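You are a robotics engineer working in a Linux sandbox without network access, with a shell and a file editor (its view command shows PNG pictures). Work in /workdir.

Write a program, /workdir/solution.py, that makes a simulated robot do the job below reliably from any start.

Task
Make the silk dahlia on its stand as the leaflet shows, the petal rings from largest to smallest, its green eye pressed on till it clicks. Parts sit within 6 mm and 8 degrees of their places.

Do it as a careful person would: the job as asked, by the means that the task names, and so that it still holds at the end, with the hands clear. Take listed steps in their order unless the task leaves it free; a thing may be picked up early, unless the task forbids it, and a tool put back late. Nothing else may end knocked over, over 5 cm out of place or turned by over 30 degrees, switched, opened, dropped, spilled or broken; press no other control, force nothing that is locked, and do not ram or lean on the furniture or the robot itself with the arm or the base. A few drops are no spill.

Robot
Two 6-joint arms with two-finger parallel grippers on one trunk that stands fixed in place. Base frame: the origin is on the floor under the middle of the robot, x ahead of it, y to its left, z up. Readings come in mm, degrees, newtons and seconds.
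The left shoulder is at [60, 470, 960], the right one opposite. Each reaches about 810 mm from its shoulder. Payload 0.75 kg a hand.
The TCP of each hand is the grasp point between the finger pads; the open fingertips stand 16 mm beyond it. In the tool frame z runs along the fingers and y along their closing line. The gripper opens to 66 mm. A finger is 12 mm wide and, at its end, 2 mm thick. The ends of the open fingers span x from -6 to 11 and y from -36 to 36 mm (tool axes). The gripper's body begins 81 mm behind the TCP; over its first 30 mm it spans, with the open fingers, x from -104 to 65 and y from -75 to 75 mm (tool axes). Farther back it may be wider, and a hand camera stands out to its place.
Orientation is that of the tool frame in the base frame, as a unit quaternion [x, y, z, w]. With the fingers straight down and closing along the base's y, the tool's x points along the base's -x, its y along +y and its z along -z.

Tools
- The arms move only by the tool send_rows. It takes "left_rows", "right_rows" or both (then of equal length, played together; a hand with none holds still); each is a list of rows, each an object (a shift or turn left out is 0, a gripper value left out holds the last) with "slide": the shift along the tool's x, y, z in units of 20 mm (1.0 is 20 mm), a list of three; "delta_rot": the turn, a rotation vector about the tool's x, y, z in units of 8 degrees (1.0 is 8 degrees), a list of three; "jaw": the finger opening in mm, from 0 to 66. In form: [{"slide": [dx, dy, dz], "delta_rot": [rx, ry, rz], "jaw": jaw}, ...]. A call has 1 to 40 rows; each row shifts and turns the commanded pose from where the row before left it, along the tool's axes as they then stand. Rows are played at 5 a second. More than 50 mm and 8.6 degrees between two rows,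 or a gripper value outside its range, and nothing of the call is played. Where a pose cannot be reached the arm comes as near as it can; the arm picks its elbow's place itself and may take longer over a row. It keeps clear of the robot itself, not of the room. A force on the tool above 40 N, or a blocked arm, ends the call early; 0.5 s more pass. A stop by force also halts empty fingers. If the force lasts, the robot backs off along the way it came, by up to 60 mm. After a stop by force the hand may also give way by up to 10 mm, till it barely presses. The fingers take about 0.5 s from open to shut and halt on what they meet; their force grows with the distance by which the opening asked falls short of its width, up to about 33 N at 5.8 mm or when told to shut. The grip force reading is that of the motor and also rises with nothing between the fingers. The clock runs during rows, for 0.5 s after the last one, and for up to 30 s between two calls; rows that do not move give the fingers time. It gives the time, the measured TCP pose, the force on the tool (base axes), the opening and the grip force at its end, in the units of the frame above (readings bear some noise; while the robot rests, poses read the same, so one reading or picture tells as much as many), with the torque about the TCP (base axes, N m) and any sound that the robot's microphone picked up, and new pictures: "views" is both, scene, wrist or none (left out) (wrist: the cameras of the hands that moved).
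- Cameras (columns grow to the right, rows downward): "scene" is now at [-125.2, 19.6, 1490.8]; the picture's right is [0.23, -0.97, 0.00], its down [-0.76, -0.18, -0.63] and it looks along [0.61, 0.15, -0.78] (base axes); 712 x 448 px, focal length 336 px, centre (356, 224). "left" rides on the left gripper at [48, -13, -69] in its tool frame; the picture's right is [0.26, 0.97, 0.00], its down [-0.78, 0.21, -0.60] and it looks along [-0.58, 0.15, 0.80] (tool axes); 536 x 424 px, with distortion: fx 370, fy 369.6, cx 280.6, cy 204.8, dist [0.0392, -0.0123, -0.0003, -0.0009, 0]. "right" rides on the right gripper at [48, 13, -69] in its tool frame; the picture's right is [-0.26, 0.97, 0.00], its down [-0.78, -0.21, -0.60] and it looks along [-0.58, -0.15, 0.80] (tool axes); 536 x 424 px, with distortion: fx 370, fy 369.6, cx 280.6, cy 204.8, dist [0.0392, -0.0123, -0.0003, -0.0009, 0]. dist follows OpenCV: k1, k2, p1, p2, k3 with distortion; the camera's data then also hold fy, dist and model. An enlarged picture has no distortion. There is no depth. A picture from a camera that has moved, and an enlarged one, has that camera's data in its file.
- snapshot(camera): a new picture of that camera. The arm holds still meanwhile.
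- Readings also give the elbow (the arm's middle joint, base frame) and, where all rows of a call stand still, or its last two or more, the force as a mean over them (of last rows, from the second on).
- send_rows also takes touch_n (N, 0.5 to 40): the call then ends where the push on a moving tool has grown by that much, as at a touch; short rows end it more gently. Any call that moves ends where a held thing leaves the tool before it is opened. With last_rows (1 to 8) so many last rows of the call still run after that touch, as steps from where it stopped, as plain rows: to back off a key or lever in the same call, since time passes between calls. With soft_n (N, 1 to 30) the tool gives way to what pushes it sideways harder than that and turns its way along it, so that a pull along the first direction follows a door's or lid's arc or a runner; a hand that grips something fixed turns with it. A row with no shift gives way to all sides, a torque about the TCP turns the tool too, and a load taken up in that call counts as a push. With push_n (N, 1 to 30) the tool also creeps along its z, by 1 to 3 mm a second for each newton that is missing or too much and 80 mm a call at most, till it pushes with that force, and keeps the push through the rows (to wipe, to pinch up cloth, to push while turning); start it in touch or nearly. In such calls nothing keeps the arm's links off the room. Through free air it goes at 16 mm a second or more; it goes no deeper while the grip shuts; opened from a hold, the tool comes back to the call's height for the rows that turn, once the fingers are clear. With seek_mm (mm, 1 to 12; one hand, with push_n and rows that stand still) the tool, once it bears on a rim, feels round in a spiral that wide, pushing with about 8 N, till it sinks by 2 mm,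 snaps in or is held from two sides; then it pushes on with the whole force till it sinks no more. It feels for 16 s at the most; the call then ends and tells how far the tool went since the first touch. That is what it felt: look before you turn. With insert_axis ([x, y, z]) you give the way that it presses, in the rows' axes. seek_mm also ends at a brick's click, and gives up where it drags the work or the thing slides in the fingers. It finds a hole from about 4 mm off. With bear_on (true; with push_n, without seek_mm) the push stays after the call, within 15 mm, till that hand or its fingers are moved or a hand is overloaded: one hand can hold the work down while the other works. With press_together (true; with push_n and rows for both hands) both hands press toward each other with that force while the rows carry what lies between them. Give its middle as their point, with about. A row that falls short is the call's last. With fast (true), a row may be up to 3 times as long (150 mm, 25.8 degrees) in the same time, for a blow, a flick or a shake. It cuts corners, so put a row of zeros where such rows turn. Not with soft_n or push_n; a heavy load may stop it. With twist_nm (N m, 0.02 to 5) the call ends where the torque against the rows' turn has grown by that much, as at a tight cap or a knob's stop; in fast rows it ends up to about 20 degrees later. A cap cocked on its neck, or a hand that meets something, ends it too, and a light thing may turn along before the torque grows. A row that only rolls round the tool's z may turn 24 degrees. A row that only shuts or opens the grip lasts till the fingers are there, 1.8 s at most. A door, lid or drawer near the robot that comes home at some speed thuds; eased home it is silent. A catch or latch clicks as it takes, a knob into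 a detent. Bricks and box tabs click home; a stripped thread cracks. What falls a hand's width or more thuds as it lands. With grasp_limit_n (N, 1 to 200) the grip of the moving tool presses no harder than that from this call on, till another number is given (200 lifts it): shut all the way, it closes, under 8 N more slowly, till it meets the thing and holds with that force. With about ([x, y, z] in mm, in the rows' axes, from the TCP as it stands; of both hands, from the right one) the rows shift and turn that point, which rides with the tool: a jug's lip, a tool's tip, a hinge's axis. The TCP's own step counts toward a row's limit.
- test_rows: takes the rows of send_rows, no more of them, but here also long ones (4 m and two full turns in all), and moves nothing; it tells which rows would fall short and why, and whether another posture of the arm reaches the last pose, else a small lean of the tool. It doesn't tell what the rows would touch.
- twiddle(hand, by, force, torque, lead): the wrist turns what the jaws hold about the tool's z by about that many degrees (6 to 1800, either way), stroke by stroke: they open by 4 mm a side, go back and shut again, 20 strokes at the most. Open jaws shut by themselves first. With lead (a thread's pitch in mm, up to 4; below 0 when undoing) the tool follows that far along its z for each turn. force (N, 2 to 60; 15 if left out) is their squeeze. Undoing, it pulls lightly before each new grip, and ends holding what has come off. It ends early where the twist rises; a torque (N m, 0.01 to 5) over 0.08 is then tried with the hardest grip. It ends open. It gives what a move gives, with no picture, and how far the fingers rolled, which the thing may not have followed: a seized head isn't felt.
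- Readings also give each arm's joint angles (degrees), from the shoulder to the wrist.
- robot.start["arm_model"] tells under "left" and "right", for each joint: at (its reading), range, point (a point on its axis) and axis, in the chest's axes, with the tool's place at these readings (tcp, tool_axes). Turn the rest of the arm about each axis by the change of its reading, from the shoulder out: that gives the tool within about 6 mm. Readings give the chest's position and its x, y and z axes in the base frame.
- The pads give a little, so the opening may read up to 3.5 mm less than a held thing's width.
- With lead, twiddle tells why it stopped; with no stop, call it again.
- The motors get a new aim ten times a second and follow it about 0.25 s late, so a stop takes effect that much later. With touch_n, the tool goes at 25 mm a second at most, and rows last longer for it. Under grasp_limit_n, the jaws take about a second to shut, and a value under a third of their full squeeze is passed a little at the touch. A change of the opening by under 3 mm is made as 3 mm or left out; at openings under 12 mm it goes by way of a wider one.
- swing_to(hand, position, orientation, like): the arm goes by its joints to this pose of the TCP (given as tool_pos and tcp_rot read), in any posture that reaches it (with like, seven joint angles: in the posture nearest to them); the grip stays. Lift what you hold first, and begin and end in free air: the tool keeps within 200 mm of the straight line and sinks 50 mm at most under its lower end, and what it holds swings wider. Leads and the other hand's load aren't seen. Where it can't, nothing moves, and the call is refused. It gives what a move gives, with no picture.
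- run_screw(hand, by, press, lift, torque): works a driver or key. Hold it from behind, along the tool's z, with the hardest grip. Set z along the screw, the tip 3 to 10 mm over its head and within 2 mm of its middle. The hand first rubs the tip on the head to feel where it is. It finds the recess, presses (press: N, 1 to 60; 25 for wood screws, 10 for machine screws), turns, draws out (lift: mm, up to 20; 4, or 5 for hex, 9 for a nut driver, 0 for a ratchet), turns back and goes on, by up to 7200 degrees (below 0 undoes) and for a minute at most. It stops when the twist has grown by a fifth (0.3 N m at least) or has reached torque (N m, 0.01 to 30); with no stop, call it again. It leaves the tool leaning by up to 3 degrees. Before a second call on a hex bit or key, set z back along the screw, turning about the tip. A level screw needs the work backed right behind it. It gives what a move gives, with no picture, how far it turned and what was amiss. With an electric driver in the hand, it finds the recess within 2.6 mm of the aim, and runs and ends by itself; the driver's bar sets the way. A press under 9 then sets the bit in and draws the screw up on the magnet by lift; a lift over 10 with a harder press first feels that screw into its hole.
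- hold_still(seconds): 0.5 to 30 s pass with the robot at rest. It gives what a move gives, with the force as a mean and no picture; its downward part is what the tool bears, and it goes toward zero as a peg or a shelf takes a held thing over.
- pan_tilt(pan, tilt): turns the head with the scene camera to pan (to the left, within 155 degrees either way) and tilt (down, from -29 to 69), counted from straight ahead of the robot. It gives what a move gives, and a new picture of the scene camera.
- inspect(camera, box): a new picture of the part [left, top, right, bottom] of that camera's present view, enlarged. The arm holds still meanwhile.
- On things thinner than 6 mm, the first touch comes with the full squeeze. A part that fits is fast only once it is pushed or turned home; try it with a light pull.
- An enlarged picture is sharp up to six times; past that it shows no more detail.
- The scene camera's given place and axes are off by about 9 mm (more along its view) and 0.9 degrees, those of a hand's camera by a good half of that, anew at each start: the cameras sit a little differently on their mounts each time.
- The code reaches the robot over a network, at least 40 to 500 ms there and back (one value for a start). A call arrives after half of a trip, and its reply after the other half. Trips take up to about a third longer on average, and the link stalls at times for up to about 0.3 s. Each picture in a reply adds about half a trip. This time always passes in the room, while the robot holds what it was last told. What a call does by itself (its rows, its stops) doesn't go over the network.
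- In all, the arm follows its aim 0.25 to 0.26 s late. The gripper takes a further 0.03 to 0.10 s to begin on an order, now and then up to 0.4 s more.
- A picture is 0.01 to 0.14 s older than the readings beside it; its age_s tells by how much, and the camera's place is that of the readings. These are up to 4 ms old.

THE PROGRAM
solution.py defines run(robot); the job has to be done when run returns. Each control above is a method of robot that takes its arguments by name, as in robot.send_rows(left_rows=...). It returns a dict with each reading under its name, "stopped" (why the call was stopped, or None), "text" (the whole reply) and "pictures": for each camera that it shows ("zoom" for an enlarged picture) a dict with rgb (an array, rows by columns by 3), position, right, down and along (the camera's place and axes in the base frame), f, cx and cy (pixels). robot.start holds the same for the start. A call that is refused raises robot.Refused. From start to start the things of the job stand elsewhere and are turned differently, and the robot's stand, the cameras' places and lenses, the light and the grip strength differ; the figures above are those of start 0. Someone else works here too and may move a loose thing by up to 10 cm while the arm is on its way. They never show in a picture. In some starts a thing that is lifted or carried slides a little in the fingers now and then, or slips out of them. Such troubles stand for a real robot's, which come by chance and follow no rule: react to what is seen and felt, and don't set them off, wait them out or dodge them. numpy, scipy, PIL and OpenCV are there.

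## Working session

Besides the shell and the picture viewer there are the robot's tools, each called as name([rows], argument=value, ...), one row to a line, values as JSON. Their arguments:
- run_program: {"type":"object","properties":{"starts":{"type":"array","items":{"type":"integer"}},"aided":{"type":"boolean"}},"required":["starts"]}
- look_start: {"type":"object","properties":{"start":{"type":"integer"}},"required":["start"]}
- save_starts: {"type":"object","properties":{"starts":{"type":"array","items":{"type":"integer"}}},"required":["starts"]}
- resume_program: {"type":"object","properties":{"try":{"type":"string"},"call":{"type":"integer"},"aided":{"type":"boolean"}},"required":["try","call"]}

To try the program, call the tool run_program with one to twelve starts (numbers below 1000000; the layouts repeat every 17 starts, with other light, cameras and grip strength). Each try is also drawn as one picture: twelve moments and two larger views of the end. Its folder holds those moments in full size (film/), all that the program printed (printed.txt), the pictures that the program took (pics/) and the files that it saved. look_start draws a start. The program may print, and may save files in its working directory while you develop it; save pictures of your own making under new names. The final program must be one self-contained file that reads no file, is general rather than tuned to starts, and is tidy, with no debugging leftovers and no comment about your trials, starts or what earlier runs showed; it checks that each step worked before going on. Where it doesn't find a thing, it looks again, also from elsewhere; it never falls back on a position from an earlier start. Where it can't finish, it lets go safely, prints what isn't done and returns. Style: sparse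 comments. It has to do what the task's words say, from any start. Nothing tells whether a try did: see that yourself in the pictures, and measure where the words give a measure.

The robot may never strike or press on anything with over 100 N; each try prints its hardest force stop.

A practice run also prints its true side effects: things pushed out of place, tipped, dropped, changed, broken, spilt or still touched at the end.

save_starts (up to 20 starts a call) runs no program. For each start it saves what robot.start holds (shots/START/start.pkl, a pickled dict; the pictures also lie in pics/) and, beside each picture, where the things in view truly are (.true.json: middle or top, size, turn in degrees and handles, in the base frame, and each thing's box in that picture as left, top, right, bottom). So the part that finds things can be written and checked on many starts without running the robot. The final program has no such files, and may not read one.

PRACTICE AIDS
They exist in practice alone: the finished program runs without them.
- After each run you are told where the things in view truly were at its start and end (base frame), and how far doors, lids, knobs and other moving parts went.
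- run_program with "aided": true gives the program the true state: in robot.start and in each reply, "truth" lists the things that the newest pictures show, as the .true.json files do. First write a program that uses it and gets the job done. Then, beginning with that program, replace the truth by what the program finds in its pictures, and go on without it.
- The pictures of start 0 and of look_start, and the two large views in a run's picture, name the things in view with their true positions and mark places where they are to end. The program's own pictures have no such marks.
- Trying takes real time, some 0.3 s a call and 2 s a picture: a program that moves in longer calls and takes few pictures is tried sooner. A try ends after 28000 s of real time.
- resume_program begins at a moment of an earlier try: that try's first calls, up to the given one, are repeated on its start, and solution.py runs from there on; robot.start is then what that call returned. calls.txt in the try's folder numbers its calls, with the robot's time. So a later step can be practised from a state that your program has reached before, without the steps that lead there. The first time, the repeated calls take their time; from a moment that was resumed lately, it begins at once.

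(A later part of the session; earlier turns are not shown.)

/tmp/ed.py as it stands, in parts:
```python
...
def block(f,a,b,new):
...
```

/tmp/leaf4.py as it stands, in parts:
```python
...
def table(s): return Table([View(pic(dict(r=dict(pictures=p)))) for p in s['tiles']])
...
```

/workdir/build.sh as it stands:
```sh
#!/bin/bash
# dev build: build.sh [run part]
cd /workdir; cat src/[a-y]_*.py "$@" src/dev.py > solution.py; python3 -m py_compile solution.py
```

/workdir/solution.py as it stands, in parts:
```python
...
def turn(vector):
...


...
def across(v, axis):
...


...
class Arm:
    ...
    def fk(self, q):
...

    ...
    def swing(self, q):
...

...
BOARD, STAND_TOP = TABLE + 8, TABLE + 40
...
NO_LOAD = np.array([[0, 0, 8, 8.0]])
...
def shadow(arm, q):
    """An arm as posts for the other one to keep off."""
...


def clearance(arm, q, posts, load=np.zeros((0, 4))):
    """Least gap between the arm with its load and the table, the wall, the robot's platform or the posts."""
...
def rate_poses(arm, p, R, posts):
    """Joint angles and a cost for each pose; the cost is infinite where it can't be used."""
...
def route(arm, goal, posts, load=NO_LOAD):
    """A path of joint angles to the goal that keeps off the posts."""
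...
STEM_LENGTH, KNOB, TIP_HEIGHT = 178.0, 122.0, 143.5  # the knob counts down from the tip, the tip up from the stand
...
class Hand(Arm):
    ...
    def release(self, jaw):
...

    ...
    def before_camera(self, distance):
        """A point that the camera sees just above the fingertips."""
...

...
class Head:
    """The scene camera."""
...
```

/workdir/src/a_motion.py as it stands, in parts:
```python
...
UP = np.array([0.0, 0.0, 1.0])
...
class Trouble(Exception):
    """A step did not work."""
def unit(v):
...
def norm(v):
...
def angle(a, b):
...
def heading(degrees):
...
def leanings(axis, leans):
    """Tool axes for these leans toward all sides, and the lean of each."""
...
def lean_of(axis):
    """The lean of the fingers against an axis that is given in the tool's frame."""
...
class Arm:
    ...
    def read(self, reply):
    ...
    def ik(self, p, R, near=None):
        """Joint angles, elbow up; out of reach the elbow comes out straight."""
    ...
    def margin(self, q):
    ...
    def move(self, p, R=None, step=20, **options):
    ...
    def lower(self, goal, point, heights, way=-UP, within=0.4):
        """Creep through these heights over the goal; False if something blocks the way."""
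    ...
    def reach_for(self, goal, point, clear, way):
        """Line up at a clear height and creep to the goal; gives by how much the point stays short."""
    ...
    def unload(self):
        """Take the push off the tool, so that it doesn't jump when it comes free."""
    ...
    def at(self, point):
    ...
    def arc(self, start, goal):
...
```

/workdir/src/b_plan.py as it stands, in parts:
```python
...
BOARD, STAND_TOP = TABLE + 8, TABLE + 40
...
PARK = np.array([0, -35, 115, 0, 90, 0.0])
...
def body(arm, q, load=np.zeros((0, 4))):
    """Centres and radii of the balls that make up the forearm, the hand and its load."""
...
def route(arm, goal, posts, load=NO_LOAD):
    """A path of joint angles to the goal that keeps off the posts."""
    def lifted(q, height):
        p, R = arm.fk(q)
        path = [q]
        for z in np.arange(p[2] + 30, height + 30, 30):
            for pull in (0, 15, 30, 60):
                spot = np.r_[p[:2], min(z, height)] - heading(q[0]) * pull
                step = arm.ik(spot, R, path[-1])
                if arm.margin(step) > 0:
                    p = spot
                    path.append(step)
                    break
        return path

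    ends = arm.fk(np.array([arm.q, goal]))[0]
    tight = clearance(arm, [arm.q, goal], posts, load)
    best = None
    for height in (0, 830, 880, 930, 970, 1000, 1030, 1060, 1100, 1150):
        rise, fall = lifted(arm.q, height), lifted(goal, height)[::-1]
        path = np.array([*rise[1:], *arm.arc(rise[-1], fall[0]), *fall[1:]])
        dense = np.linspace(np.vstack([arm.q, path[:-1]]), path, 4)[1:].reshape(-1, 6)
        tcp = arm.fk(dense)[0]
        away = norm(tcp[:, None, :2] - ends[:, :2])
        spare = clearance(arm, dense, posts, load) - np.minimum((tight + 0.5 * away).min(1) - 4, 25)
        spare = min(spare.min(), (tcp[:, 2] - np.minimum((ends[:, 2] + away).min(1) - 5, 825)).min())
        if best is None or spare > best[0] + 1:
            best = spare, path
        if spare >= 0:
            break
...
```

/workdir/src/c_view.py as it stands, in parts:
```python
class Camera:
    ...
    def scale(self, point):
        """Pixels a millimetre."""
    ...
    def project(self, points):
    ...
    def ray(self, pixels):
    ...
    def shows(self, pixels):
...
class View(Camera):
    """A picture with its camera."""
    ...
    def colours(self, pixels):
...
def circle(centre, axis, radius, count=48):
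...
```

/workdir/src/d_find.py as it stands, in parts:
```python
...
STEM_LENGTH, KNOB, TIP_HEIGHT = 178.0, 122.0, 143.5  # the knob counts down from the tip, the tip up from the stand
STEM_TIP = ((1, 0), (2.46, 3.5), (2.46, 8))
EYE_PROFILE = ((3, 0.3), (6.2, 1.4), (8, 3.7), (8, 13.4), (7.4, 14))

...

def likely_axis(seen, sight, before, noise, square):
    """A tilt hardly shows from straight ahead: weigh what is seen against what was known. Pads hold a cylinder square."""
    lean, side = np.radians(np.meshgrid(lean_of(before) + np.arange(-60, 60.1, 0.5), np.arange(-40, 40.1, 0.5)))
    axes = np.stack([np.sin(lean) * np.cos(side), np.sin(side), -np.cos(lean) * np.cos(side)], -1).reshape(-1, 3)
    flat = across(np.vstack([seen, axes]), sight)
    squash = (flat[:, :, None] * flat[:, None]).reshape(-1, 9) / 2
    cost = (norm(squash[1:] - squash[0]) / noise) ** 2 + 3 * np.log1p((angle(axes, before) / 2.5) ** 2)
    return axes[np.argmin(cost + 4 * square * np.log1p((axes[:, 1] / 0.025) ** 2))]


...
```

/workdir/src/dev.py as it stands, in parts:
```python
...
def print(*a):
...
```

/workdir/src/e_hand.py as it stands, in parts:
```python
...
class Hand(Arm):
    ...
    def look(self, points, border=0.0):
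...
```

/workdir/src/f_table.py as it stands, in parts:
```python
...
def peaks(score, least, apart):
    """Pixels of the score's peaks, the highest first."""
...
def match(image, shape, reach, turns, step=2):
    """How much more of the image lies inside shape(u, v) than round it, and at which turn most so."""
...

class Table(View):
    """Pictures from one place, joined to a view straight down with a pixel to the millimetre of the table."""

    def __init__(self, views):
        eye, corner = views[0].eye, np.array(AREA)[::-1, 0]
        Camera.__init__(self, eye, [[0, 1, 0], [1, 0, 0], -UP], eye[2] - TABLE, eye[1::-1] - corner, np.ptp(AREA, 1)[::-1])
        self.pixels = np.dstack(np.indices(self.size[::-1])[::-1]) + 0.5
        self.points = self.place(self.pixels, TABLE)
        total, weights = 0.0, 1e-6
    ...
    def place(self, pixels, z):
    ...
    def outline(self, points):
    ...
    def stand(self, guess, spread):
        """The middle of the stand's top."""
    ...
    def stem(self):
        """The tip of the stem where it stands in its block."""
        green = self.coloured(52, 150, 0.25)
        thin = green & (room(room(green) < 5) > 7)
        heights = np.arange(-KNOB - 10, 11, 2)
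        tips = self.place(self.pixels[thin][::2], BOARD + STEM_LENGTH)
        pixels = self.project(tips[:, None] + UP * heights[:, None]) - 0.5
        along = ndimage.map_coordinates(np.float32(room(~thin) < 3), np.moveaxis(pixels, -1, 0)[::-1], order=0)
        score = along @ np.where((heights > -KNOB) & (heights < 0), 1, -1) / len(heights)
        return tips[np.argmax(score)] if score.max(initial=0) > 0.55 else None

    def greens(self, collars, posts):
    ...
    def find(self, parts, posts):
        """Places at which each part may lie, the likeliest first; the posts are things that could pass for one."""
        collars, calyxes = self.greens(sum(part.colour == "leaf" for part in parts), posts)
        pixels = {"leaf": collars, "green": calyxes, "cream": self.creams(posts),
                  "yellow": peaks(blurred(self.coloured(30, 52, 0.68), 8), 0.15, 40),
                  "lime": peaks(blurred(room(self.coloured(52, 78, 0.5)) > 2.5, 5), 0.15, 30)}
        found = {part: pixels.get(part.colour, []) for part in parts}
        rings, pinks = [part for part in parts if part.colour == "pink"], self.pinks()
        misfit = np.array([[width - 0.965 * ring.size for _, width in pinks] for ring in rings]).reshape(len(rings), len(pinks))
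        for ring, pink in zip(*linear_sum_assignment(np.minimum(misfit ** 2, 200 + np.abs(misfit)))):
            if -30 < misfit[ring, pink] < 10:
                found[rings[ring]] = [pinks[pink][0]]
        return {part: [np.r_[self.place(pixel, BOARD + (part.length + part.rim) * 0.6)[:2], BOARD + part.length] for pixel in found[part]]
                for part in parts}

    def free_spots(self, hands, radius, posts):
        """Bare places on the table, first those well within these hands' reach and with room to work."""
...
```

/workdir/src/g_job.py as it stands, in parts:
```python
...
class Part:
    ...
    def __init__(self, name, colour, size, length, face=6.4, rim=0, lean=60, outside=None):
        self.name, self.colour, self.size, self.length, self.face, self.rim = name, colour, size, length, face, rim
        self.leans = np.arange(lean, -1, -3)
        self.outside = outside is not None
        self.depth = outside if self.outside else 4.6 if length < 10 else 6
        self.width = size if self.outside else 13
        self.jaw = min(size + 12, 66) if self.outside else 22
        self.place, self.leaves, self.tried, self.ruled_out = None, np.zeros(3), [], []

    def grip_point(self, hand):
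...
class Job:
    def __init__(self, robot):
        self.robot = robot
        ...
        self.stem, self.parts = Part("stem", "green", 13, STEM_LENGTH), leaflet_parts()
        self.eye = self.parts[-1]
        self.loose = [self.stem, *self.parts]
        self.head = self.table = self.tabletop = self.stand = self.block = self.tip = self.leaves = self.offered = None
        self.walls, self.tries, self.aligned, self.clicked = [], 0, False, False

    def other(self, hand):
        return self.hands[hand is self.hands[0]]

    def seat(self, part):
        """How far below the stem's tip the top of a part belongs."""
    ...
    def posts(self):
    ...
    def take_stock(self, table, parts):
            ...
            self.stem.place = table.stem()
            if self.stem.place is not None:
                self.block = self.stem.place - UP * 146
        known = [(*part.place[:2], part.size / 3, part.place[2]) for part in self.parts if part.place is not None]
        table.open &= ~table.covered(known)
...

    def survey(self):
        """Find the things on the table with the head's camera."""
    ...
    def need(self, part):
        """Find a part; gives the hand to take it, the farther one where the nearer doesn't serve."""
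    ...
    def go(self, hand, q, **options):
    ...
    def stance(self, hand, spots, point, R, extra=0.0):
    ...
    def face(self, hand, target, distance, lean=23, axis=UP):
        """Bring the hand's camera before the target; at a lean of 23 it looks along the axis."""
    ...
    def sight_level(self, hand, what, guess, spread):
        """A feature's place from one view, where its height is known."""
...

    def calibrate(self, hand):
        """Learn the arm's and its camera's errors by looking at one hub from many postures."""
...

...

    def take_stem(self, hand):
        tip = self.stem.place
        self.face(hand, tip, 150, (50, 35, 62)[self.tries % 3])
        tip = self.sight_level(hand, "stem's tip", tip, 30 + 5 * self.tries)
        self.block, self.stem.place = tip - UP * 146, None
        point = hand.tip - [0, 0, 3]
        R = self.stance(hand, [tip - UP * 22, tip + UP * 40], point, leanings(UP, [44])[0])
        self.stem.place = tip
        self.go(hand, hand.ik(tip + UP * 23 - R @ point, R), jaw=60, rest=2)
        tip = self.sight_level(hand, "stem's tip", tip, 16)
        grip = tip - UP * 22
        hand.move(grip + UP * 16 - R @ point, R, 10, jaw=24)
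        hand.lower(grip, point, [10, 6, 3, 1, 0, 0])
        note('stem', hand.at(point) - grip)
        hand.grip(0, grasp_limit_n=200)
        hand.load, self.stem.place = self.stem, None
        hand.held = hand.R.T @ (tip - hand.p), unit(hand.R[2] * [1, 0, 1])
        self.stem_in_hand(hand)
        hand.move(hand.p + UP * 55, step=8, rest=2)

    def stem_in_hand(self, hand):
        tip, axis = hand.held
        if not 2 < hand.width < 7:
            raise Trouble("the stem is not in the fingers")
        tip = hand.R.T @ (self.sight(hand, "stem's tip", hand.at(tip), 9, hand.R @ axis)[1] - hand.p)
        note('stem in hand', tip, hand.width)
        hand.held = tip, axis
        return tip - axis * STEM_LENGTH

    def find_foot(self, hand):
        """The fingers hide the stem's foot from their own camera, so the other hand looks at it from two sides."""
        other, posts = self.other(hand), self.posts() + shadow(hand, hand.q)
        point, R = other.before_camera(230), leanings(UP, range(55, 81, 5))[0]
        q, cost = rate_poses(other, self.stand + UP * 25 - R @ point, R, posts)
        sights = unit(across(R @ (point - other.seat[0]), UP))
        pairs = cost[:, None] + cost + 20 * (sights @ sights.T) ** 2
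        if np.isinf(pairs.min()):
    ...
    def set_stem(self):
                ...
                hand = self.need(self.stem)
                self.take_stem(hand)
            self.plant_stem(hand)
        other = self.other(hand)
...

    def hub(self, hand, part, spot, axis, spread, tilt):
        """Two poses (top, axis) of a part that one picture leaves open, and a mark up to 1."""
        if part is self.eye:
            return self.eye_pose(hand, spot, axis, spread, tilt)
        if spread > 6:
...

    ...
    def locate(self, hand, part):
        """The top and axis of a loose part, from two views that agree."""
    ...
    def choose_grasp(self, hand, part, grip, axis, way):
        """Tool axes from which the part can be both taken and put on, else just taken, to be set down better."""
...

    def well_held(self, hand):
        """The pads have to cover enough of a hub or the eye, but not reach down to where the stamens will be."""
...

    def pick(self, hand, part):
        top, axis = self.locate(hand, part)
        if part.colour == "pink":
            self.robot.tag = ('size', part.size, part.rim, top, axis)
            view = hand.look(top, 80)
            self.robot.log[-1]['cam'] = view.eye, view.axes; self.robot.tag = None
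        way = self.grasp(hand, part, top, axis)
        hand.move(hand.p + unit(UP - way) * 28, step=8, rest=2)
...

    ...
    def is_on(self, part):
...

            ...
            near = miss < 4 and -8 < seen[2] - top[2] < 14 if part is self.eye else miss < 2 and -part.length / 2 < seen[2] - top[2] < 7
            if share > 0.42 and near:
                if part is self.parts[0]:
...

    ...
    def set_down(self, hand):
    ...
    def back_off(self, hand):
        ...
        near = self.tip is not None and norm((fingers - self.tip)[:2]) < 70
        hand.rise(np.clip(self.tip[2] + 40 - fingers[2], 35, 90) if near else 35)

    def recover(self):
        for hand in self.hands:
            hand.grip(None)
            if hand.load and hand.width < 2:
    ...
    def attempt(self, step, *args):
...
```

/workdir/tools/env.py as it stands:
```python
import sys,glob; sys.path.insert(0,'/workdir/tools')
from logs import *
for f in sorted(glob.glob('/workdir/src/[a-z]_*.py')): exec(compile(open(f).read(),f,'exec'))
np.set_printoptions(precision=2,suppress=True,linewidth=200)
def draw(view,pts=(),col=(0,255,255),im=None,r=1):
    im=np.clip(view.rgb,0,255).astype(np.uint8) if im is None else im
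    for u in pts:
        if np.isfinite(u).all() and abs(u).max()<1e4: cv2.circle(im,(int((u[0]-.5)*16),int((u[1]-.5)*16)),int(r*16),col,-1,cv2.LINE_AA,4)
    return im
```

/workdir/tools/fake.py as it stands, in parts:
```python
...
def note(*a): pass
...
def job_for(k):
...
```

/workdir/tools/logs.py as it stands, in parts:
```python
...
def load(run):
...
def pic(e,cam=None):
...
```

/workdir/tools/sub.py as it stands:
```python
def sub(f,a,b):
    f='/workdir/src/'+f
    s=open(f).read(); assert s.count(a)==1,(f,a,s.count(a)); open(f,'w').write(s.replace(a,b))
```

```bash
cd /workdir && python3 - <<'E'
import sys; sys.path.insert(0,'tools')
from sub import sub
sub('b_plan.py','''    for height in (0, 830, 880, 930, 970, 1000, 1030, 1060, 1100, 1150):
        rise, fall = lifted(arm.q, height), lifted(goal, height)[::-1]
        path = np.array([*rise[1:], *arm.arc(rise[-1], fall[0]), *fall[1:]])
''','''    for tuck, height in itertools.product((0, 0.3, 0.7), (0, 830, 880, 930, 970, 1000, 1030, 1060, 1100, 1150)):
        rise, fall = lifted(arm.q, height), lifted(goal, height)[::-1]
        turns = [q + tuck * (PARK - q) * [0, 1, 1, 0, 0, 0] for q in (rise[-1], fall[0]) if tuck]
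        corners = [rise[-1], *turns, fall[0]]
        path = np.array([*rise[1:], *(q for pair in zip(corners, corners[1:]) for q in arm.arc(*pair)), *fall[1:]])
''')
sub('b_plan.py','''    """A path of joint angles to the goal that keeps off the posts."""''','''    """A path of joint angles to the goal that keeps off the posts, by lifting the hand or else by tucking the arm in."""''')
sub('g_job.py','''        hand.rise(np.clip(self.tip[2] + 40 - fingers[2], 35, 90) if near else 35)
''','''        try:
            hand.rise(np.clip(self.tip[2] + 40 - fingers[2], 35, 90) if near else 35)
        except Trouble:
            hand.move(hand.p - heading(hand.q[0]) * 40, step=10)
''')
sub('g_job.py','if share > 0.42 and near:','if share > (0.6 if part.outside else 0.42) and near:')
sub('g_job.py','''        if part.colour == "pink":
            self.robot.tag = ('size', part.size, part.rim, top, axis)
            view = hand.look(top, 80)
            self.robot.log[-1]['cam'] = view.eye, view.axes; self.robot.tag = None
''','''        self.offered = None
        if part.colour == "pink" and petal_span(hand.look(top, 80), top, axis) < 0.86 * part.size:
            part.too_small.append(part.place)
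            raise Trouble(f"a smaller ring lies where the {part.name} was expected")
''')
sub('g_job.py','self.place, self.leaves, self.tried, self.ruled_out = None, np.zeros(3), [], []','self.place, self.leaves, self.tried, self.ruled_out, self.too_small = None, np.zeros(3), [], [], []')
sub('f_table.py','''        for ring, pink in zip(*linear_sum_assignment(np.minimum(misfit ** 2, 200 + np.abs(misfit)))):
''','''        refused = [[sum(norm(self.project(place) - pixel) < 25 for place in ring.too_small) for pixel, _ in pinks] for ring in rings]
        cost = np.minimum(misfit ** 2, 200 + np.abs(misfit)) + 500 * np.reshape(refused, misfit.shape)
        for ring, pink in zip(*linear_sum_assignment(cost)):
''')
sub('d_find.py','''def likely_axis(''','''def petal_span(view, top, axis):
    """The width of a pink ring, about nine tenths of its size."""
    radii = np.arange(15, 85)
    pixels = view.project(top + circle(0, axis, 1, 96)[:, None] * radii[:, None])
    red, green, blue = np.moveaxis(view.colours(pixels), -1, 0)
    pink = (red + blue - 2 * green) / (red + green + blue + 10)
    ends = np.argmax(pink < 0.6 * np.percentile(pink[:, 5], 25), 1)
    seen = view.shows(pixels[np.arange(96), ends]) & (ends > 0)
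    return 2 * np.median(radii[ends[seen]]) if seen.any() else 2 * radii[-1]


def yellow_planes(view):
    """Planes through the camera that touch the biggest yellow patch all round, as outward normal and offset."""
    hue, saturation, _ = cv2.split(cv2.cvtColor(view.rgb / 255, cv2.COLOR_RGB2HSV))
    yellow = ndimage.binary_opening((hue > 28) & (hue < 58) & (saturation > 0.74), iterations=2)
    labels, count = ndimage.label(ndimage.binary_dilation(yellow, iterations=6))
    if not count:
        return np.zeros((0, 4))
    pixels = np.argwhere(yellow & (labels == np.argmax(np.bincount(labels.ravel())[1:]) + 1))[:, ::-1] + 0.5
    ways = heading(np.arange(0, 360, 10))[:, :2]
    ends = pixels[np.argmax(ways @ pixels.T, 1)]
    normals = unit(np.cross(view.ray(ends + ways[:, ::-1] * [-1, 1]), view.ray(ends)))
    return np.c_[normals, normals @ view.eye][view.shows(ends)]


def fit_crown(planes, guess):
    """The crown's top and axis in whatever way it lies, and how far its outline is off."""
    def misses(x):
        along = planes[:, :3] @ unit(x[3:])
        reach = np.max([radius * np.sqrt(1 - along ** 2) - depth * along for radius, depth in CROWN_PROFILE], 0)
        return np.r_[planes[:, :3] @ x[:3] + reach - planes[:, 3], norm(x[3:]) - 1, (x[:3] - guess) / 100]

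    fits = [least_squares(misses, np.r_[guess, axis], loss="soft_l1", f_scale=0.5) for axis in (UP, -UP, *circle(0, UP, 1, 6))]
    best = min(fits, key=lambda fit: fit.cost)
    return best.x[:3], unit(best.x[3:]), np.abs(best.fun).mean()


def likely_axis(''')
sub('d_find.py','''EYE_PROFILE = ''','''CROWN_PROFILE = ((9, 9), (14.6, -2), (14, -4.2), (11, -4.8))
EYE_PROFILE = ''')
E
cat > /tmp/crown.py <<'E'
exec(open('/workdir/tools/bores.py').read())
import itertools
out=[]
for run in sorted(glob.glob('runs/04[456]*/log.pkl')):
    s,L=load(run[:-8]); grp=[]; 
    for e in L:
        for eye,axes,a,o in e.get('bore',[]):
            if a[3]==8.55 and a[4] in (40,12):
                v=View(pic(e)); v.eye,v.axes=eye,axes
                t=[t for k in range(e['n']-2,e['n']+1) for t in L[k]['r'].get('truth',[]) if 'crown' in t['name']]
                if a[4]==40 and (not grp or e['n']-grp[-1][-1][0]>4): grp.append([])
                grp[-1].append((e['n'],v.rgb.astype(np.uint8),eye,axes,v.f,v.middle,a[0],t[-1] if t else None,o))
    out+=[(run[5:-8],g) for g in grp]
pickle.dump(out,open('crowns.pkl','wb')); print(len(out))
E
python3 /tmp/crown.py
cat > /tmp/crown2.py <<'E'
exec(open('/workdir/tools/env.py').read())
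def mk(x):
    v=View(dict(rgb=x[1],position=x[2],right=x[3][0],down=x[3][1],along=x[3][2],f=x[4],cx=x[5][0],cy=x[5][1])); v.rgb=x[1].astype(np.float32); return v
G=pickle.load(open('crowns.pkl','rb'))
if __name__=='__main__':
  for run,g in G:
    for k in sorted({2,len(g)}):
        P=[yellow_planes(mk(x)) for x in g[:k]]; t=g[0][7]
        if sum(map(len,P))<20: print(run,g[0][0],k,'none',[len(p) for p in P]); continue
        top,axis,off=fit_crown(np.vstack(P),g[0][6])
        print(run,g[0][0],k,[len(p) for p in P],'tilt %.0f off %.2f'%(angle(axis,UP),off),'true tilt',t and t.get('tilt'),t and (top-2*axis-t['centre']).round(1),(top-g[k-1][8][0][0][0]).round(1) if g[k-1][8][1]>.5 else '')
E
python3 /tmp/crown2.py
```

```text
29
044_start51 679 2 [36, 36] tilt 35 off 0.34 true tilt 39 [-2.9 -2.6  2.9] [-0.   0.1 -0.3]
044_start62 602 2 [36, 36] tilt 5 off 0.32 true tilt 0 [ 2.1 -2.7 -0.9] [-0.   0.   0.4]
044_start68 705 2 [0, 36] tilt 123 off 1.89 true tilt 38 [-156.6  132.1  -97.4] 
044_start68 705 7 [0, 36, 0, 0, 0, 0, 0] tilt 123 off 1.89 true tilt 38 [-156.6  132.1  -97.4] 
044_start68 745 2 [0, 27] tilt 125 off 2.45 true tilt 38 [-283.5  129.1   81.8] 
044_start68 745 7 [0, 27, 0, 0, 0, 0, 0] tilt 125 off 2.45 true tilt 38 [-283.5  129.1   81.8] 
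044_start68 786 2 [0, 36] tilt 120 off 2.09 true tilt 38 [-273.7  614.    92.3] 
044_start68 786 7 [0, 36, 0, 0, 0, 0, 0] tilt 120 off 2.09 true tilt 38 [-273.7  614.    92.3] 
044_start68 827 2 [0, 36] tilt 120 off 2.06 true tilt 38 [-274.9  669.7   93.2] 
044_start68 827 7 [0, 36, 0, 0, 0, 0, 0] tilt 120 off 2.06 true tilt 38 [-274.9  669.7   93.2] 
044_start68 868 2 [0, 28] tilt 120 off 2.15 true tilt 38 [-266.   562.2   77.2] 
044_start68 868 7 [0, 28, 0, 0, 0, 0, 0] tilt 120 off 2.15 true tilt 38 [-266.   562.2   77.2] 
044_start68 909 2 [36, 36] tilt 38 off 0.34 true tilt 38 [-2.3 -3.1  3.2] [-0.1  0.1  0.4]
044_start75 647 2 [36, 36] tilt 3 off 0.35 true tilt 0 [0.8 3.8 2.2] [-1.5 -0.3  1.9]
044_start78 659 2 [36, 36] tilt 4 off 0.28 true tilt 0 [-2.3 -0.   0.1] [-0.  -0.2 -0. ]
044_start86 613 2 [36, 36] tilt 5 off 0.32 true tilt 0 [ 0.  -0.3 -1.8] [ 0.1 -0.6 -0.7]
045_start71 631 2 [36, 36] tilt 1 off 0.35 true tilt 0 [ 3.4 -3.8 -2.5] [-0.  -0.1 -0.4]
045_start78 662 2 [36, 36] tilt 5 off 0.33 true tilt 0 [-2.2 -0.4  1.8] [ 0.3 -0.7 -0.7]
045_start86 614 2 [36, 36] tilt 4 off 0.28 true tilt 0 [-0.6 -0.5 -1.4] [ 0.  -0.2  0.1]
046_start88 681 2 [36, 36] tilt 5 off 0.46 true tilt 0 [ 3.4 -4.6  0. ] [-0.2  0.1 -0.2]
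046_start90 658 2 [36, 36] tilt 4 off 0.31 true tilt 0 [ 1.2  1.8 -1.3] [ 0.4 -0.4 -0.6]
046_start91 628 2 none [0, 0]
046_start91 628 7 none [0, 0, 0, 0, 0, 0, 0]
046_start91 666 2 [36, 36] tilt 173 off 0.21 true tilt 0 [ 2.6  3.4 10. ] [ 0.8 -0.4  5.7]
046_start91 740 2 [36, 36] tilt 88 off 0.33 true tilt 90 [ 1.   3.5 -1.1] 
046_start91 740 7 [36, 36, 36, 36, 36, 36, 36] tilt 91 off 0.39 true tilt 90 [ 1.   3.5 -0.6] 
046_start91 813 2 [36, 36] tilt 88 off 0.33 true tilt 90 [ 1.1  3.7 -1.3] 
046_start91 813 7 [36, 36, 36, 36, 36, 36, 36] tilt 91 off 0.37 true tilt 90 [ 1.   3.7 -0.7] 
046_start91 886 2 [36, 36] tilt 88 off 0.32 true tilt 90 [ 1.   3.7 -1.1] 
046_start91 886 7 [36, 36, 36, 36, 36, 36, 36] tilt 91 off 0.37 true tilt 90 [ 0.9  3.7 -0.6] 
046_start91 959 2 [36, 36] tilt 88 off 0.34 true tilt 90 [ 1.   3.6 -0.8] 
046_start91 959 7 [36, 36, 36, 36, 36, 36, 36] tilt 91 off 0.37 true tilt 90 [ 0.9  3.6 -0.6] 
046_start91 1034 2 [36, 36] tilt 88 off 0.30 true tilt 90 [ 1.1  3.6 -1. ] [ 8.5 -5.5 -3.5]
046_start91 1034 7 [36, 36, 28, 33, 36, 36, 36] tilt 89 off 0.34 true tilt 90 [ 0.9  3.7 -0. ] 
046_start91 1107 2 [36, 36] tilt 88 off 0.34 true tilt 90 [ 1.   3.6 -1.1] 
046_start91 1107 7 [36, 36, 36, 36, 36, 36, 36] tilt 91 off 0.37 true tilt 90 [ 1.   3.6 -0.8] 
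046_start93 641 2 [36, 36] tilt 38 off 0.40 true tilt 39 [-1.8 -1.8 -2.4] [-0.5  0.1 -1.2]
046_start94 670 2 [36, 36] tilt 3 off 0.37 true tilt 0 [-4.2 -4.4 -0.1] [-0.2  0.1  0.5]
046_start96 637 2 [36, 36] tilt 4 off 0.38 true tilt 0 [ 2.6 -2.8  0.2] [-0.3 -0.2 -0.3]
046_start97 638 2 [36, 36] tilt 3 off 0.30 true tilt 0 [-2.1 -0.8  2.3] [-0.1  0.2  0.4]
046_start98 623 2 [36, 36] tilt 171 off 0.28 true tilt 0 [3.2 6.1 8.2] [ 0.  -0.1  3.8]
```

```bash
cd /workdir && python3 - <<'E'
import sys; sys.path.insert(0,'tools')
from sub import sub
s=open('src/d_find.py').read()
a=s.index('def yellow_planes(view):'); b=s.index('def likely_axis(')
s=s[:a]+'''def outline_planes(view, colour, guess):
    """Planes through the camera that touch the patch of this colour nearest the guess, as outward normal and offset."""
    hue, saturation, _ = cv2.split(cv2.cvtColor(view.rgb / 255, cv2.COLOR_RGB2HSV))
    low, high, least = {"yellow": (28, 58, 0.74), "green": (56, 150, 0.25)}[colour]
    mask = ndimage.binary_opening((hue > low) & (hue < high) & (saturation > least))
    labels = ndimage.label(ndimage.binary_dilation(mask, iterations=4))[0] * mask
    rows, columns = np.nonzero(mask & (np.bincount(labels.ravel())[labels] > 100 * view.scale(guess) ** 2))
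    if not len(rows):
        return np.zeros((0, 4))
    pixels = np.stack([columns, rows], 1).astype(np.float32) + 0.5
    nearest = np.argmin(norm(pixels - view.project(guess)))
    hull = cv2.convexHull(pixels[labels[rows, columns] == labels[rows[nearest], columns[nearest]]])[:, 0]
    normals = unit(np.cross(view.ray(np.roll(hull, -1, 0)), view.ray(hull)))
    return np.c_[normals, normals @ view.eye][view.shows(hull) & np.roll(view.shows(hull), -1)]


def fit_outline(planes, profile, guess):
    """The top and axis of a turned shape that touches the planes, and how far off them it is."""
    def misses(x):
        along = planes[:, :3] @ unit(x[3:])
        reach = np.max([radius * np.sqrt(1 - along ** 2) - depth * along for radius, depth in profile], 0)
        return np.r_[planes[:, :3] @ x[:3] + reach - planes[:, 3], norm(x[3:]) - 1, (x[:3] - guess) / 300]

    fits = [least_squares(misses, np.r_[guess + axis * profile[-1][1] / 2, axis], loss="soft_l1", f_scale=0.5)
            for axis in (UP, -UP, *circle(0, UP, 1, 6))]
    best = min(fits, key=lambda fit: fit.cost)
    return best.x[:3], unit(best.x[3:]), np.abs(best.fun).mean()


'''+s[b:]
s=s.replace('''CROWN_PROFILE = ((9, 9), (14.6, -2), (14, -4.2), (11, -4.8))
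''','''PROFILES = {"yellow": ((11, -4.8), (14, -4.2), (14.6, -2), (9, 9)),
            "green": ((1, 0), (2.5, 3.5), (6.4, KNOB), (6.4, KNOB + 11), (2.5, STEM_LENGTH))}
''')
open('src/d_find.py','w').write(s)
E
sed -i 's/yellow_planes(mk(x))/outline_planes(mk(x),"yellow",x[6])/; s/fit_crown(np.vstack(P),/fit_outline(np.vstack(P),PROFILES["yellow"],/' /tmp/crown2.py
cat > /tmp/crown3.py <<'E'
__name__='x'
exec(open('/tmp/crown2.py').read())
S=[]
for run,g in G:
    P=[outline_planes(mk(x),'yellow',x[6]) for x in g]
    if min(map(len,P))<10: continue
    P=np.vstack(P); t=g[0][7]
    top,axis,off=fit_outline(P,PROFILES['yellow'],g[0][6])
    if g[-1][8][1]>.5 and len(g)==2: top,axis=min(g[-1][8][0],key=lambda p:abs(angle(p[1],UP)-t['tilt']))
    S.append(np.c_[P[:,:3]@axis,P[:,3]-P[:,:3]@top])
S=np.vstack(S)
for lo in np.arange(-1,1,.1):
    m=(S[:,0]>=lo)&(S[:,0]<lo+.1); a=lo+.05
    print('%.2f'%a,m.sum(),'%.2f +- %.2f'%(np.median(S[m,1]),np.std(S[m,1])),'model %.2f'%max(r*np.sqrt(1-a*a)-d*a for r,d in PROFILES['yellow']))
def f(x): return np.max([r*np.sqrt(1-S[:,0]**2)-d*S[:,0] for r,d in x.reshape(-1,2)],0)-S[:,1]
r=least_squares(f,np.ravel(PROFILES['yellow']),loss='soft_l1',f_scale=.3); print(r.x,np.abs(r.fun).mean())
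E
python3 /tmp/crown3.py
```

```text
-0.95 203 10.59 +- 0.69 model 11.36
-0.85 96 12.06 +- 0.24 model 12.39
-0.75 46 12.36 +- 0.18 model 12.70
-0.65 47 12.36 +- 0.31 model 12.69
-0.55 160 12.07 +- 0.22 model 12.47
-0.45 191 12.36 +- 0.29 model 12.14
-0.35 71 13.36 +- 0.27 model 12.98
-0.25 77 13.98 +- 0.24 model 13.64
-0.15 82 14.49 +- 0.25 model 14.13
-0.05 136 14.75 +- 0.42 model 14.48
0.05 150 14.95 +- 0.31 model 14.68
0.15 190 15.19 +- 0.29 model 14.73
0.25 117 15.14 +- 0.38 model 14.64
0.35 65 14.88 +- 0.18 model 14.58
0.45 81 14.54 +- 0.22 model 14.39
0.55 96 13.99 +- 0.32 model 14.00
0.65 96 13.25 +- 0.81 model 13.37
0.75 46 12.12 +- 0.39 model 12.41
0.85 125 9.66 +- 0.54 model 10.94
0.95 297 7.58 +- 1.13 model 8.36
[10.87 -4.93 14.88 -2.8  14.86 -1.58  8.72  8.77] 0.1935686120946341
```

```bash
cd /workdir && python3 - <<'E'
import sys; sys.path.insert(0,'tools')
from sub import sub
sub('d_find.py','((11, -4.8), (14, -4.2), (14.6, -2), (9, 9))','((10.9, -4.9), (14.9, -2.8), (14.9, -1.6), (8.7, 8.8))')
sub('g_job.py','''        self.eye = self.parts[-1]
''','''        self.crown, self.eye = self.parts[-2:]
''')
# outline
sub('g_job.py','''    def calibrate(self, hand):''','''    def outline(self, hand, part):
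        """The top and axis of the crown or the stem, however it lies, from its outline in slanting views."""
        planes = []
        for way in unit(UP + heading(hand.q[0] + np.array([180, 300, 60, 120, 240, 0]))):
            if len(planes) < 3:
                try:
                    self.face(hand, part.place, 160 + part.length / 2, axis=way)
                except Trouble:
                    continue
                found = outline_planes(hand.look(part.place, 50 + part.length / 2), part.colour, part.place)
                planes += [found] * (len(found) > 5)
        top, axis, off = fit_outline(np.vstack(planes), PROFILES[part.colour], part.place) if len(planes) > 1 else (0, 0, np.inf)
        note('outline', len(planes), top, axis, 'off %.2f' % off)
        if off > 0.8:
            part.ruled_out.append(part.place)
            raise Trouble(f"the {part.name} is not where it was seen")
        return top, axis

    def calibrate(self, hand):''')
s=open('src/g_job.py').read()
a=s.index('    def take_stem(self, hand):'); b=s.index('    def stem_in_hand(')
s=s[:a]+'''    def take_stem(self, hand):
        tip = self.stem.place
        self.face(hand, tip, 150, (50, 35, 62)[self.tries % 3])
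        tip = self.sight_level(hand, "stem's tip", tip, 30 + 5 * self.tries)
        self.block, self.stem.place = tip - UP * 146, None
        point = hand.tip - [0, 0, 3]
        R = self.stance(hand, [tip - UP * 22, tip + UP * 40], point, leanings(UP, [44])[0])
        self.stem.place = tip
        self.go(hand, hand.ik(tip + UP * 23 - R @ point, R), jaw=60, rest=2)
        tip = self.sight_level(hand, "stem's tip", tip, 16)
        grip = tip - UP * 22
        hand.move(grip + UP * 16 - R @ point, R, 10, jaw=24)
        hand.lower(grip, point, [10, 6, 3, 1, 0, 0])
        note('stem', hand.at(point) - grip)
        self.lift_stem(hand, tip, UP)

    def take_lying_stem(self, hand):
        tip, axis = self.outline(hand, self.stem)
        grip, point = tip - axis * 24, hand.tip - [0, 0, 1]
        R, leans = leanings(axis, range(56, 77, 4))
        R = self.stance(hand, [grip, grip + UP * 40], point, R, 60 * np.abs(R[:, 2, 1]) + leans / 2)
        self.go(hand, hand.ik(grip + UP * 45 - R @ point, R), jaw=24)
        hand.move(grip + UP * 20 - R @ point, R, 8)
        short = hand.reach_for(grip, point, 8, -UP)
        note('lying stem', short, hand.force, 'lean', angle(-R[:, 2], axis))
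        hand.unload()
        self.lift_stem(hand, tip, axis)

    def lift_stem(self, hand, tip, axis):
        hand.grip(0, grasp_limit_n=200)
        hand.load, self.stem.place = self.stem, None
        hand.held = (tip - hand.p) @ hand.R, unit(axis @ hand.R * [1, 0, 1])
        self.stem_in_hand(hand)
        hand.move(hand.p + UP * 55, step=8, rest=2)

'''+s[b:]
open('src/g_job.py','w').write(s)
sub('g_job.py','''                self.take_stem(hand)
''','''                (self.take_stem if self.stem.place[2] > STAND_TOP else self.take_lying_stem)(hand)
''')
sub('g_job.py','''            if self.stem.place is not None:
                self.block = self.stem.place - UP * 146
''','''            if self.stem.place is not None:
                self.block = self.stem.place - UP * 146
''')
# crown
sub('g_job.py','''        if part is self.eye:
            turning = ''','''        if part in (self.crown, self.eye):
            turning = ''')
sub('g_job.py','''        if part is self.eye:
            costs = costs + np.maximum(grip[2] - 6''','''        if part is self.eye or axis[2] < 0.5:
            costs = costs + np.maximum(grip[2] - 6''')
sub('g_job.py','''    def well_held(self, hand):''','''    def turn_crown(self, hand, top, axis):
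        """Take a crown that has tumbled from above, and set it down nearer to upright."""
        crown, point, grip = self.crown, self.crown.grip_point(hand), top - axis
        R = self.choose_grasp(hand, crown, grip, axis, -UP)
        self.go(hand, hand.ik(grip + UP * 50 - R @ point, R), jaw=crown.jaw)
        hand.move(grip + UP * 28 - R @ point, R, 8)
        hand.reach_for(grip, point, 18, -UP)
        note('turn crown', hand.at(point) - grip, 'lean %.0f' % lean_of(axis @ R))
        hand.unload()
        hand.grip(0, grasp_limit_n=15)
        hand.load, hand.held, crown.place = crown, ((top - hand.p) @ hand.R, axis @ hand.R), None
        if hand.width < 10:
            raise Trouble("the stamen crown is not in the fingers")
        self.back_off(hand)
        crown.place = self.set_down(hand)
        self.back_off(hand)

    def well_held(self, hand):''')
sub('g_job.py','''        top, axis = self.locate(hand, part)
        self.offered = None
''','''        for _ in range(4 * (part is self.crown)):
            top, axis = self.outline(hand, part)
            self.offered, part.place = None, top
            if axis[2] > 0.55:
                break
            self.turn_crown(hand, top, axis)
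        top, axis = self.locate(hand, part)
        self.offered = None
''')
sub('g_job.py','''        self.offered = None

    def back_off''','''        self.offered = None
        return spot

    def back_off''')
E
grep -n "stem" src/f_table.py | head; sed -n '/def take_stock/,/def survey/p' src/g_job.py
```

```text
110:    def stem(self):
111:        """The tip of the stem where it stands in its block."""
    def take_stock(self, table, parts):
        """Give these parts their places, where the map shows them."""
        table.open &= self.tabletop & ~table.covered(self.walls)
        if self.stand is None:
            self.stand = table.stand(np.r_[np.mean(AREA, 1), STAND_TOP], 700)
        table.open &= ~table.covered([(x, y, radius + 5, top + 5) for x, y, radius, top in self.flower()])
        if self.stem in parts:
            self.stem.place = table.stem()
            if self.stem.place is not None:
                self.block = self.stem.place - UP * 146
        known = [(*part.place[:2], part.size / 3, part.place[2]) for part in self.parts if part.place is not None]
        table.open &= ~table.covered(known)
        for part, places in table.find([part for part in parts if part is not self.stem], self.holder()).items():
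            places = [place for place in places if all(other.place is None or other.colour not in ("leaf", "green")
                                                       or norm(other.place - place) > 20 for other in self.parts)]
            part.place = min(places, key=lambda place: sum(norm(place - out) < 20 for out in part.ruled_out), default=None)

    def survey(self):
```

```bash
cd /workdir && python3 - <<'E'
import sys; sys.path.insert(0,'tools')
from sub import sub
sub('f_table.py','''        """The tip of the stem where it stands in its block."""''','''        """The stem's tip where it stands, or its middle where it lies."""''')
sub('f_table.py','''        return tips[np.argmax(score)] if score.max(initial=0) > 0.55 else None
''','''        if score.max(initial=0) > 0.55:
            return tips[np.argmax(score)]
        lying = peaks(match(thin, rod_shape, 90, np.arange(0, 180, 2.0))[0], 0.35, 100)
        return self.place(lying[0], BOARD) if lying else None
''')
sub('f_table.py','''class Table(View):''','''def rod_shape(u, v):
    return (np.abs(u) < 88) & (np.abs(v) < 2.5), (np.abs(u) < 88) & (np.abs(np.abs(v) - 11) < 3)


class Table(View):''')
sub('g_job.py','''            if self.stem.place is not None:
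                self.block = self.stem.place - UP * 146
''','''            if self.stem.place is not None and self.stem.place[2] > STAND_TOP:
                self.block = self.stem.place - UP * 146
''')
E
cat > /tmp/test2.py <<'E'

_plant = Job.plant_stem
def plant_stem(self, hand):
    if not getattr(self, 'dropped', 0):
        self.dropped = 1
        rng = np.random.default_rng(int(abs(self.stand[0] * 100)))
        end = self.stem_in_hand(hand)
        spot = self.stand + [rng.uniform(-90, 30), -rng.uniform(70, 130), 20]
        R = self.stance(hand, [spot], end, leanings(UP, [44])[0])
        R = turn(rng.normal(0, 3, 3)) @ R
        self.go(hand, hand.ik(spot - R @ end, R), rest=2)
        note('TEST drop stem'); hand.grip(30); hand.grip(0)
    return _plant(self, hand)
Job.plant_stem = plant_stem
def try_pick(self, part):
    hand = self.need(part); self.pick(hand, part); return hand
def work(self):
    for hand in self.hands:
        hand.swing(PARK)
    self.head = Head(self.robot)
    self.survey()
    for hand in self.hands:
        self.attempt(self.calibrate, hand)
    self.attempt(self.align)
    try: self.attempt(self.set_stem)
    except Trouble as e: note('TEST stem failed', e); self.tip = self.stand + UP * TIP_HEIGHT
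    for goal in (90, 140, None):
        hand = self.attempt(self.try_pick, self.crown)
        note('TEST picked', hand.held)
        if goal is None: break
        top, axis = hand.held
        spot = self.table.free_spots([hand], 40, self.posts())[0] + UP * (16 if goal == 90 else 75)
        R = leanings(UP, np.arange(-100, 101, 4))[0]
        R = self.stance(hand, [spot], top, R, np.abs(angle(R @ axis, UP) - goal))
        note('TEST tumble', angle(R @ axis, UP))
        self.go(hand, hand.ik(spot + UP * 40 - R @ top, R)); hand.move(spot - R @ top, R, 8)
        hand.release(50); self.back_off(hand); self.survey()
Job.work = work; Job.try_pick = try_pick
E
cat >> src/dev.py <<'E'
_run2 = run
def run(robot):
    import resource
    _run2(robot)
    print('rss', resource.getrusage(resource.RUSAGE_SELF).ru_maxrss // 1024)
E
./build.sh /tmp/test2.py && python3 -m pyflakes solution.py 2>/dev/null | head; python3 -c "import ast;ast.parse(open('solution.py').read())"; cat > /tmp/t.py <<'E'
exec(open('/workdir/tools/fake.py').read())
import time
s,L=load('runs/046_start87')
job,n=job_for(2); l,r=job.hands
l.read(L[141]['r']); r.read(L[141]['r']); job.tip=None
posts=job.posts()+shadow(r,r.q)
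point,R=l.before_camera(230),leanings(UP,range(55,81,5))[0]
q,cost=rate_poses(l,job.stand+UP*25-R@point,R,posts)
sights=unit(across(R@(point-l.seat[0]),UP)); pairs=cost[:,None]+cost+20*(sights@sights.T)**2
ks=sorted(np.unravel_index(np.argmin(pairs),pairs.shape),key=lambda k:norm(q[k]-l.q))
print(l.q,q[ks],clearance(l,q[ks],posts))
t=time.time(); P=route(l,q[ks[1]],posts); print(time.time()-t,len(P)); print(np.c_[l.fk(P)[0],clearance(l,P,posts,NO_LOAD)][::2].round().T)
E
python3 /tmp/t.py
```

```text
[-22.83  52.74  49.24 -53.55  80.02 -80.22] [[ -22.25   53.98   46.47  -55.71   82.2   -82.67]
 [ -25.7    33.23  122.73 -135.07   62.03  -16.99]] [59.02 23.42]
0.04145979881286621 28
[[ 531.  531.  518.  504.  493.  485.  478.  472.  465.  454.  447.  447.  447.  447.]
 [ 100.  100.  106.  112.   94.   83.   81.   88.  104.  130.  146.  146.  146.  146.]
 [ 940. 1000. 1060. 1100. 1123. 1141. 1152. 1153. 1142. 1117. 1079. 1019.  959.  899.]
 [  54.   54.   51.   51.   32.   32.   41.   44.   44.   35.   24.   23.   23.   23.]]
```

```bash
cd /workdir && cat > /tmp/t.py <<'E'
exec(open('/workdir/tools/fake.py').read())
job,n=job_for(2); l,r=job.hands
def gap(e):
    l.read(e['r']); r.read(e['r'])
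    (a,ra),(b,rb)=body(l,l.q,NO_LOAD),body(r,r.q,NO_LOAD)
    G=norm(a[0][:,None]-b[0])-ra[:,None]-rb; i,j=np.unravel_index(G.argmin(),G.shape)
    return round(G.min()),int(i),int(j),round(clearance(l,l.q,shadow(r,r.q),NO_LOAD)[0])
s,L=load('runs/046_start87')
for k in (141,145,146,170,171,174,189): print(k+1,gap(L[k]))
for run in sorted(glob.glob('runs/04[56]*/log.pkl')):
    s,L=load(run[:-8]); print(run[5:-8],min((gap(e),e['n']) for e in L[100:260] if e['call']=='send_rows'))
E
python3 /tmp/t.py
```

```text
142 (74, 8, 0, 54)
146 (16, 10, 14, -11)
147 (1, 10, 14, -19)
171 (-7, 10, 14, -27)
172 (-7, 10, 14, -27)
175 (-9, 10, 14, -29)
190 (-7, 10, 15, -29)
045_start68 ((51, 5, 10, -4), 164)
045_start70 ((47, 0, 8, 37), 155)
045_start71 ((66, 5, 3, 44), 164)
045_start78 ((57, 3, 3, 32), 143)
045_start86 ((50, 9, 8, 25), 144)
046_start87 ((-9, 10, 14, -29), 175)
046_start88 ((65, 16, 0, 53), 175)
046_start90 ((61, 4, 3, 42), 209)
046_start91 ((66, 10, 8, 43), 142)
046_start93 ((56, 0, 8, 46), 156)
046_start94 ((51, 10, 8, 27), 161)
046_start96 ((51, 16, 8, 34), 153)
046_start97 ((38, 8, 3, 14), 150)
046_start98 ((79, 16, 8, 68), 142)
```

```bash
cd /workdir && cat > /tmp/t.py <<'E'
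exec(open('/workdir/tools/fake.py').read())
rng=np.random.default_rng(0)
for run,lay,k in (('046_start87',2,141),('046_start97',12,141),('046_start94',9,160),('046_start96',11,152)):
    s,L=load('runs/'+run); job,n=job_for(lay); l,r=job.hands
    l.read(L[k]['r']); r.read(L[k]['r']); job.tip=None
    posts=job.posts()+shadow(r,r.q)
    point,R=l.before_camera(230),leanings(UP,range(55,81,5))[0]
    q,cost=rate_poses(l,job.stand+UP*25-R@point,R,posts); q=q[cost<8]; out=[]
    for _ in range(60):
        a,b=q[rng.integers(len(q),size=2)]; l.q=a; P=route(l,b,posts)
        out.append((clearance(l,P,posts,NO_LOAD).min(),clearance(l,[a,b],posts,NO_LOAD).min(),l.margin(P).min()))
    out=np.array(out); print(run,r.p,len(q),np.sort(out[:,0])[:8].round(),np.sort(out[:,0]-np.minimum(out[:,1],25))[:6].round(),out[:,2].min())
E
python3 /tmp/t.py
```

```text
046_start87 [471.39  23.54 978.36] 59 [ 8.  8.  8. 11. 11. 12. 12. 12.] [-0. -0. -0. -0. -0. -0.] 2.496351534688131Traceback (most recent call last):
  File "/tmp/t.py", line 5, in <module>
    l.read(L[k]['r']); r.read(L[k]['r']); job.tip=None
    ~~~~~~^^^^^^^^^^^
  File "/workdir/src/a_motion.py", line 101, in read
    self.width = reply[name + "gripper_width"]
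                 ~~~~~^^^^^^^^^^^^^^^^^^^^^^^^
KeyError: 'left_gripper_width'
```

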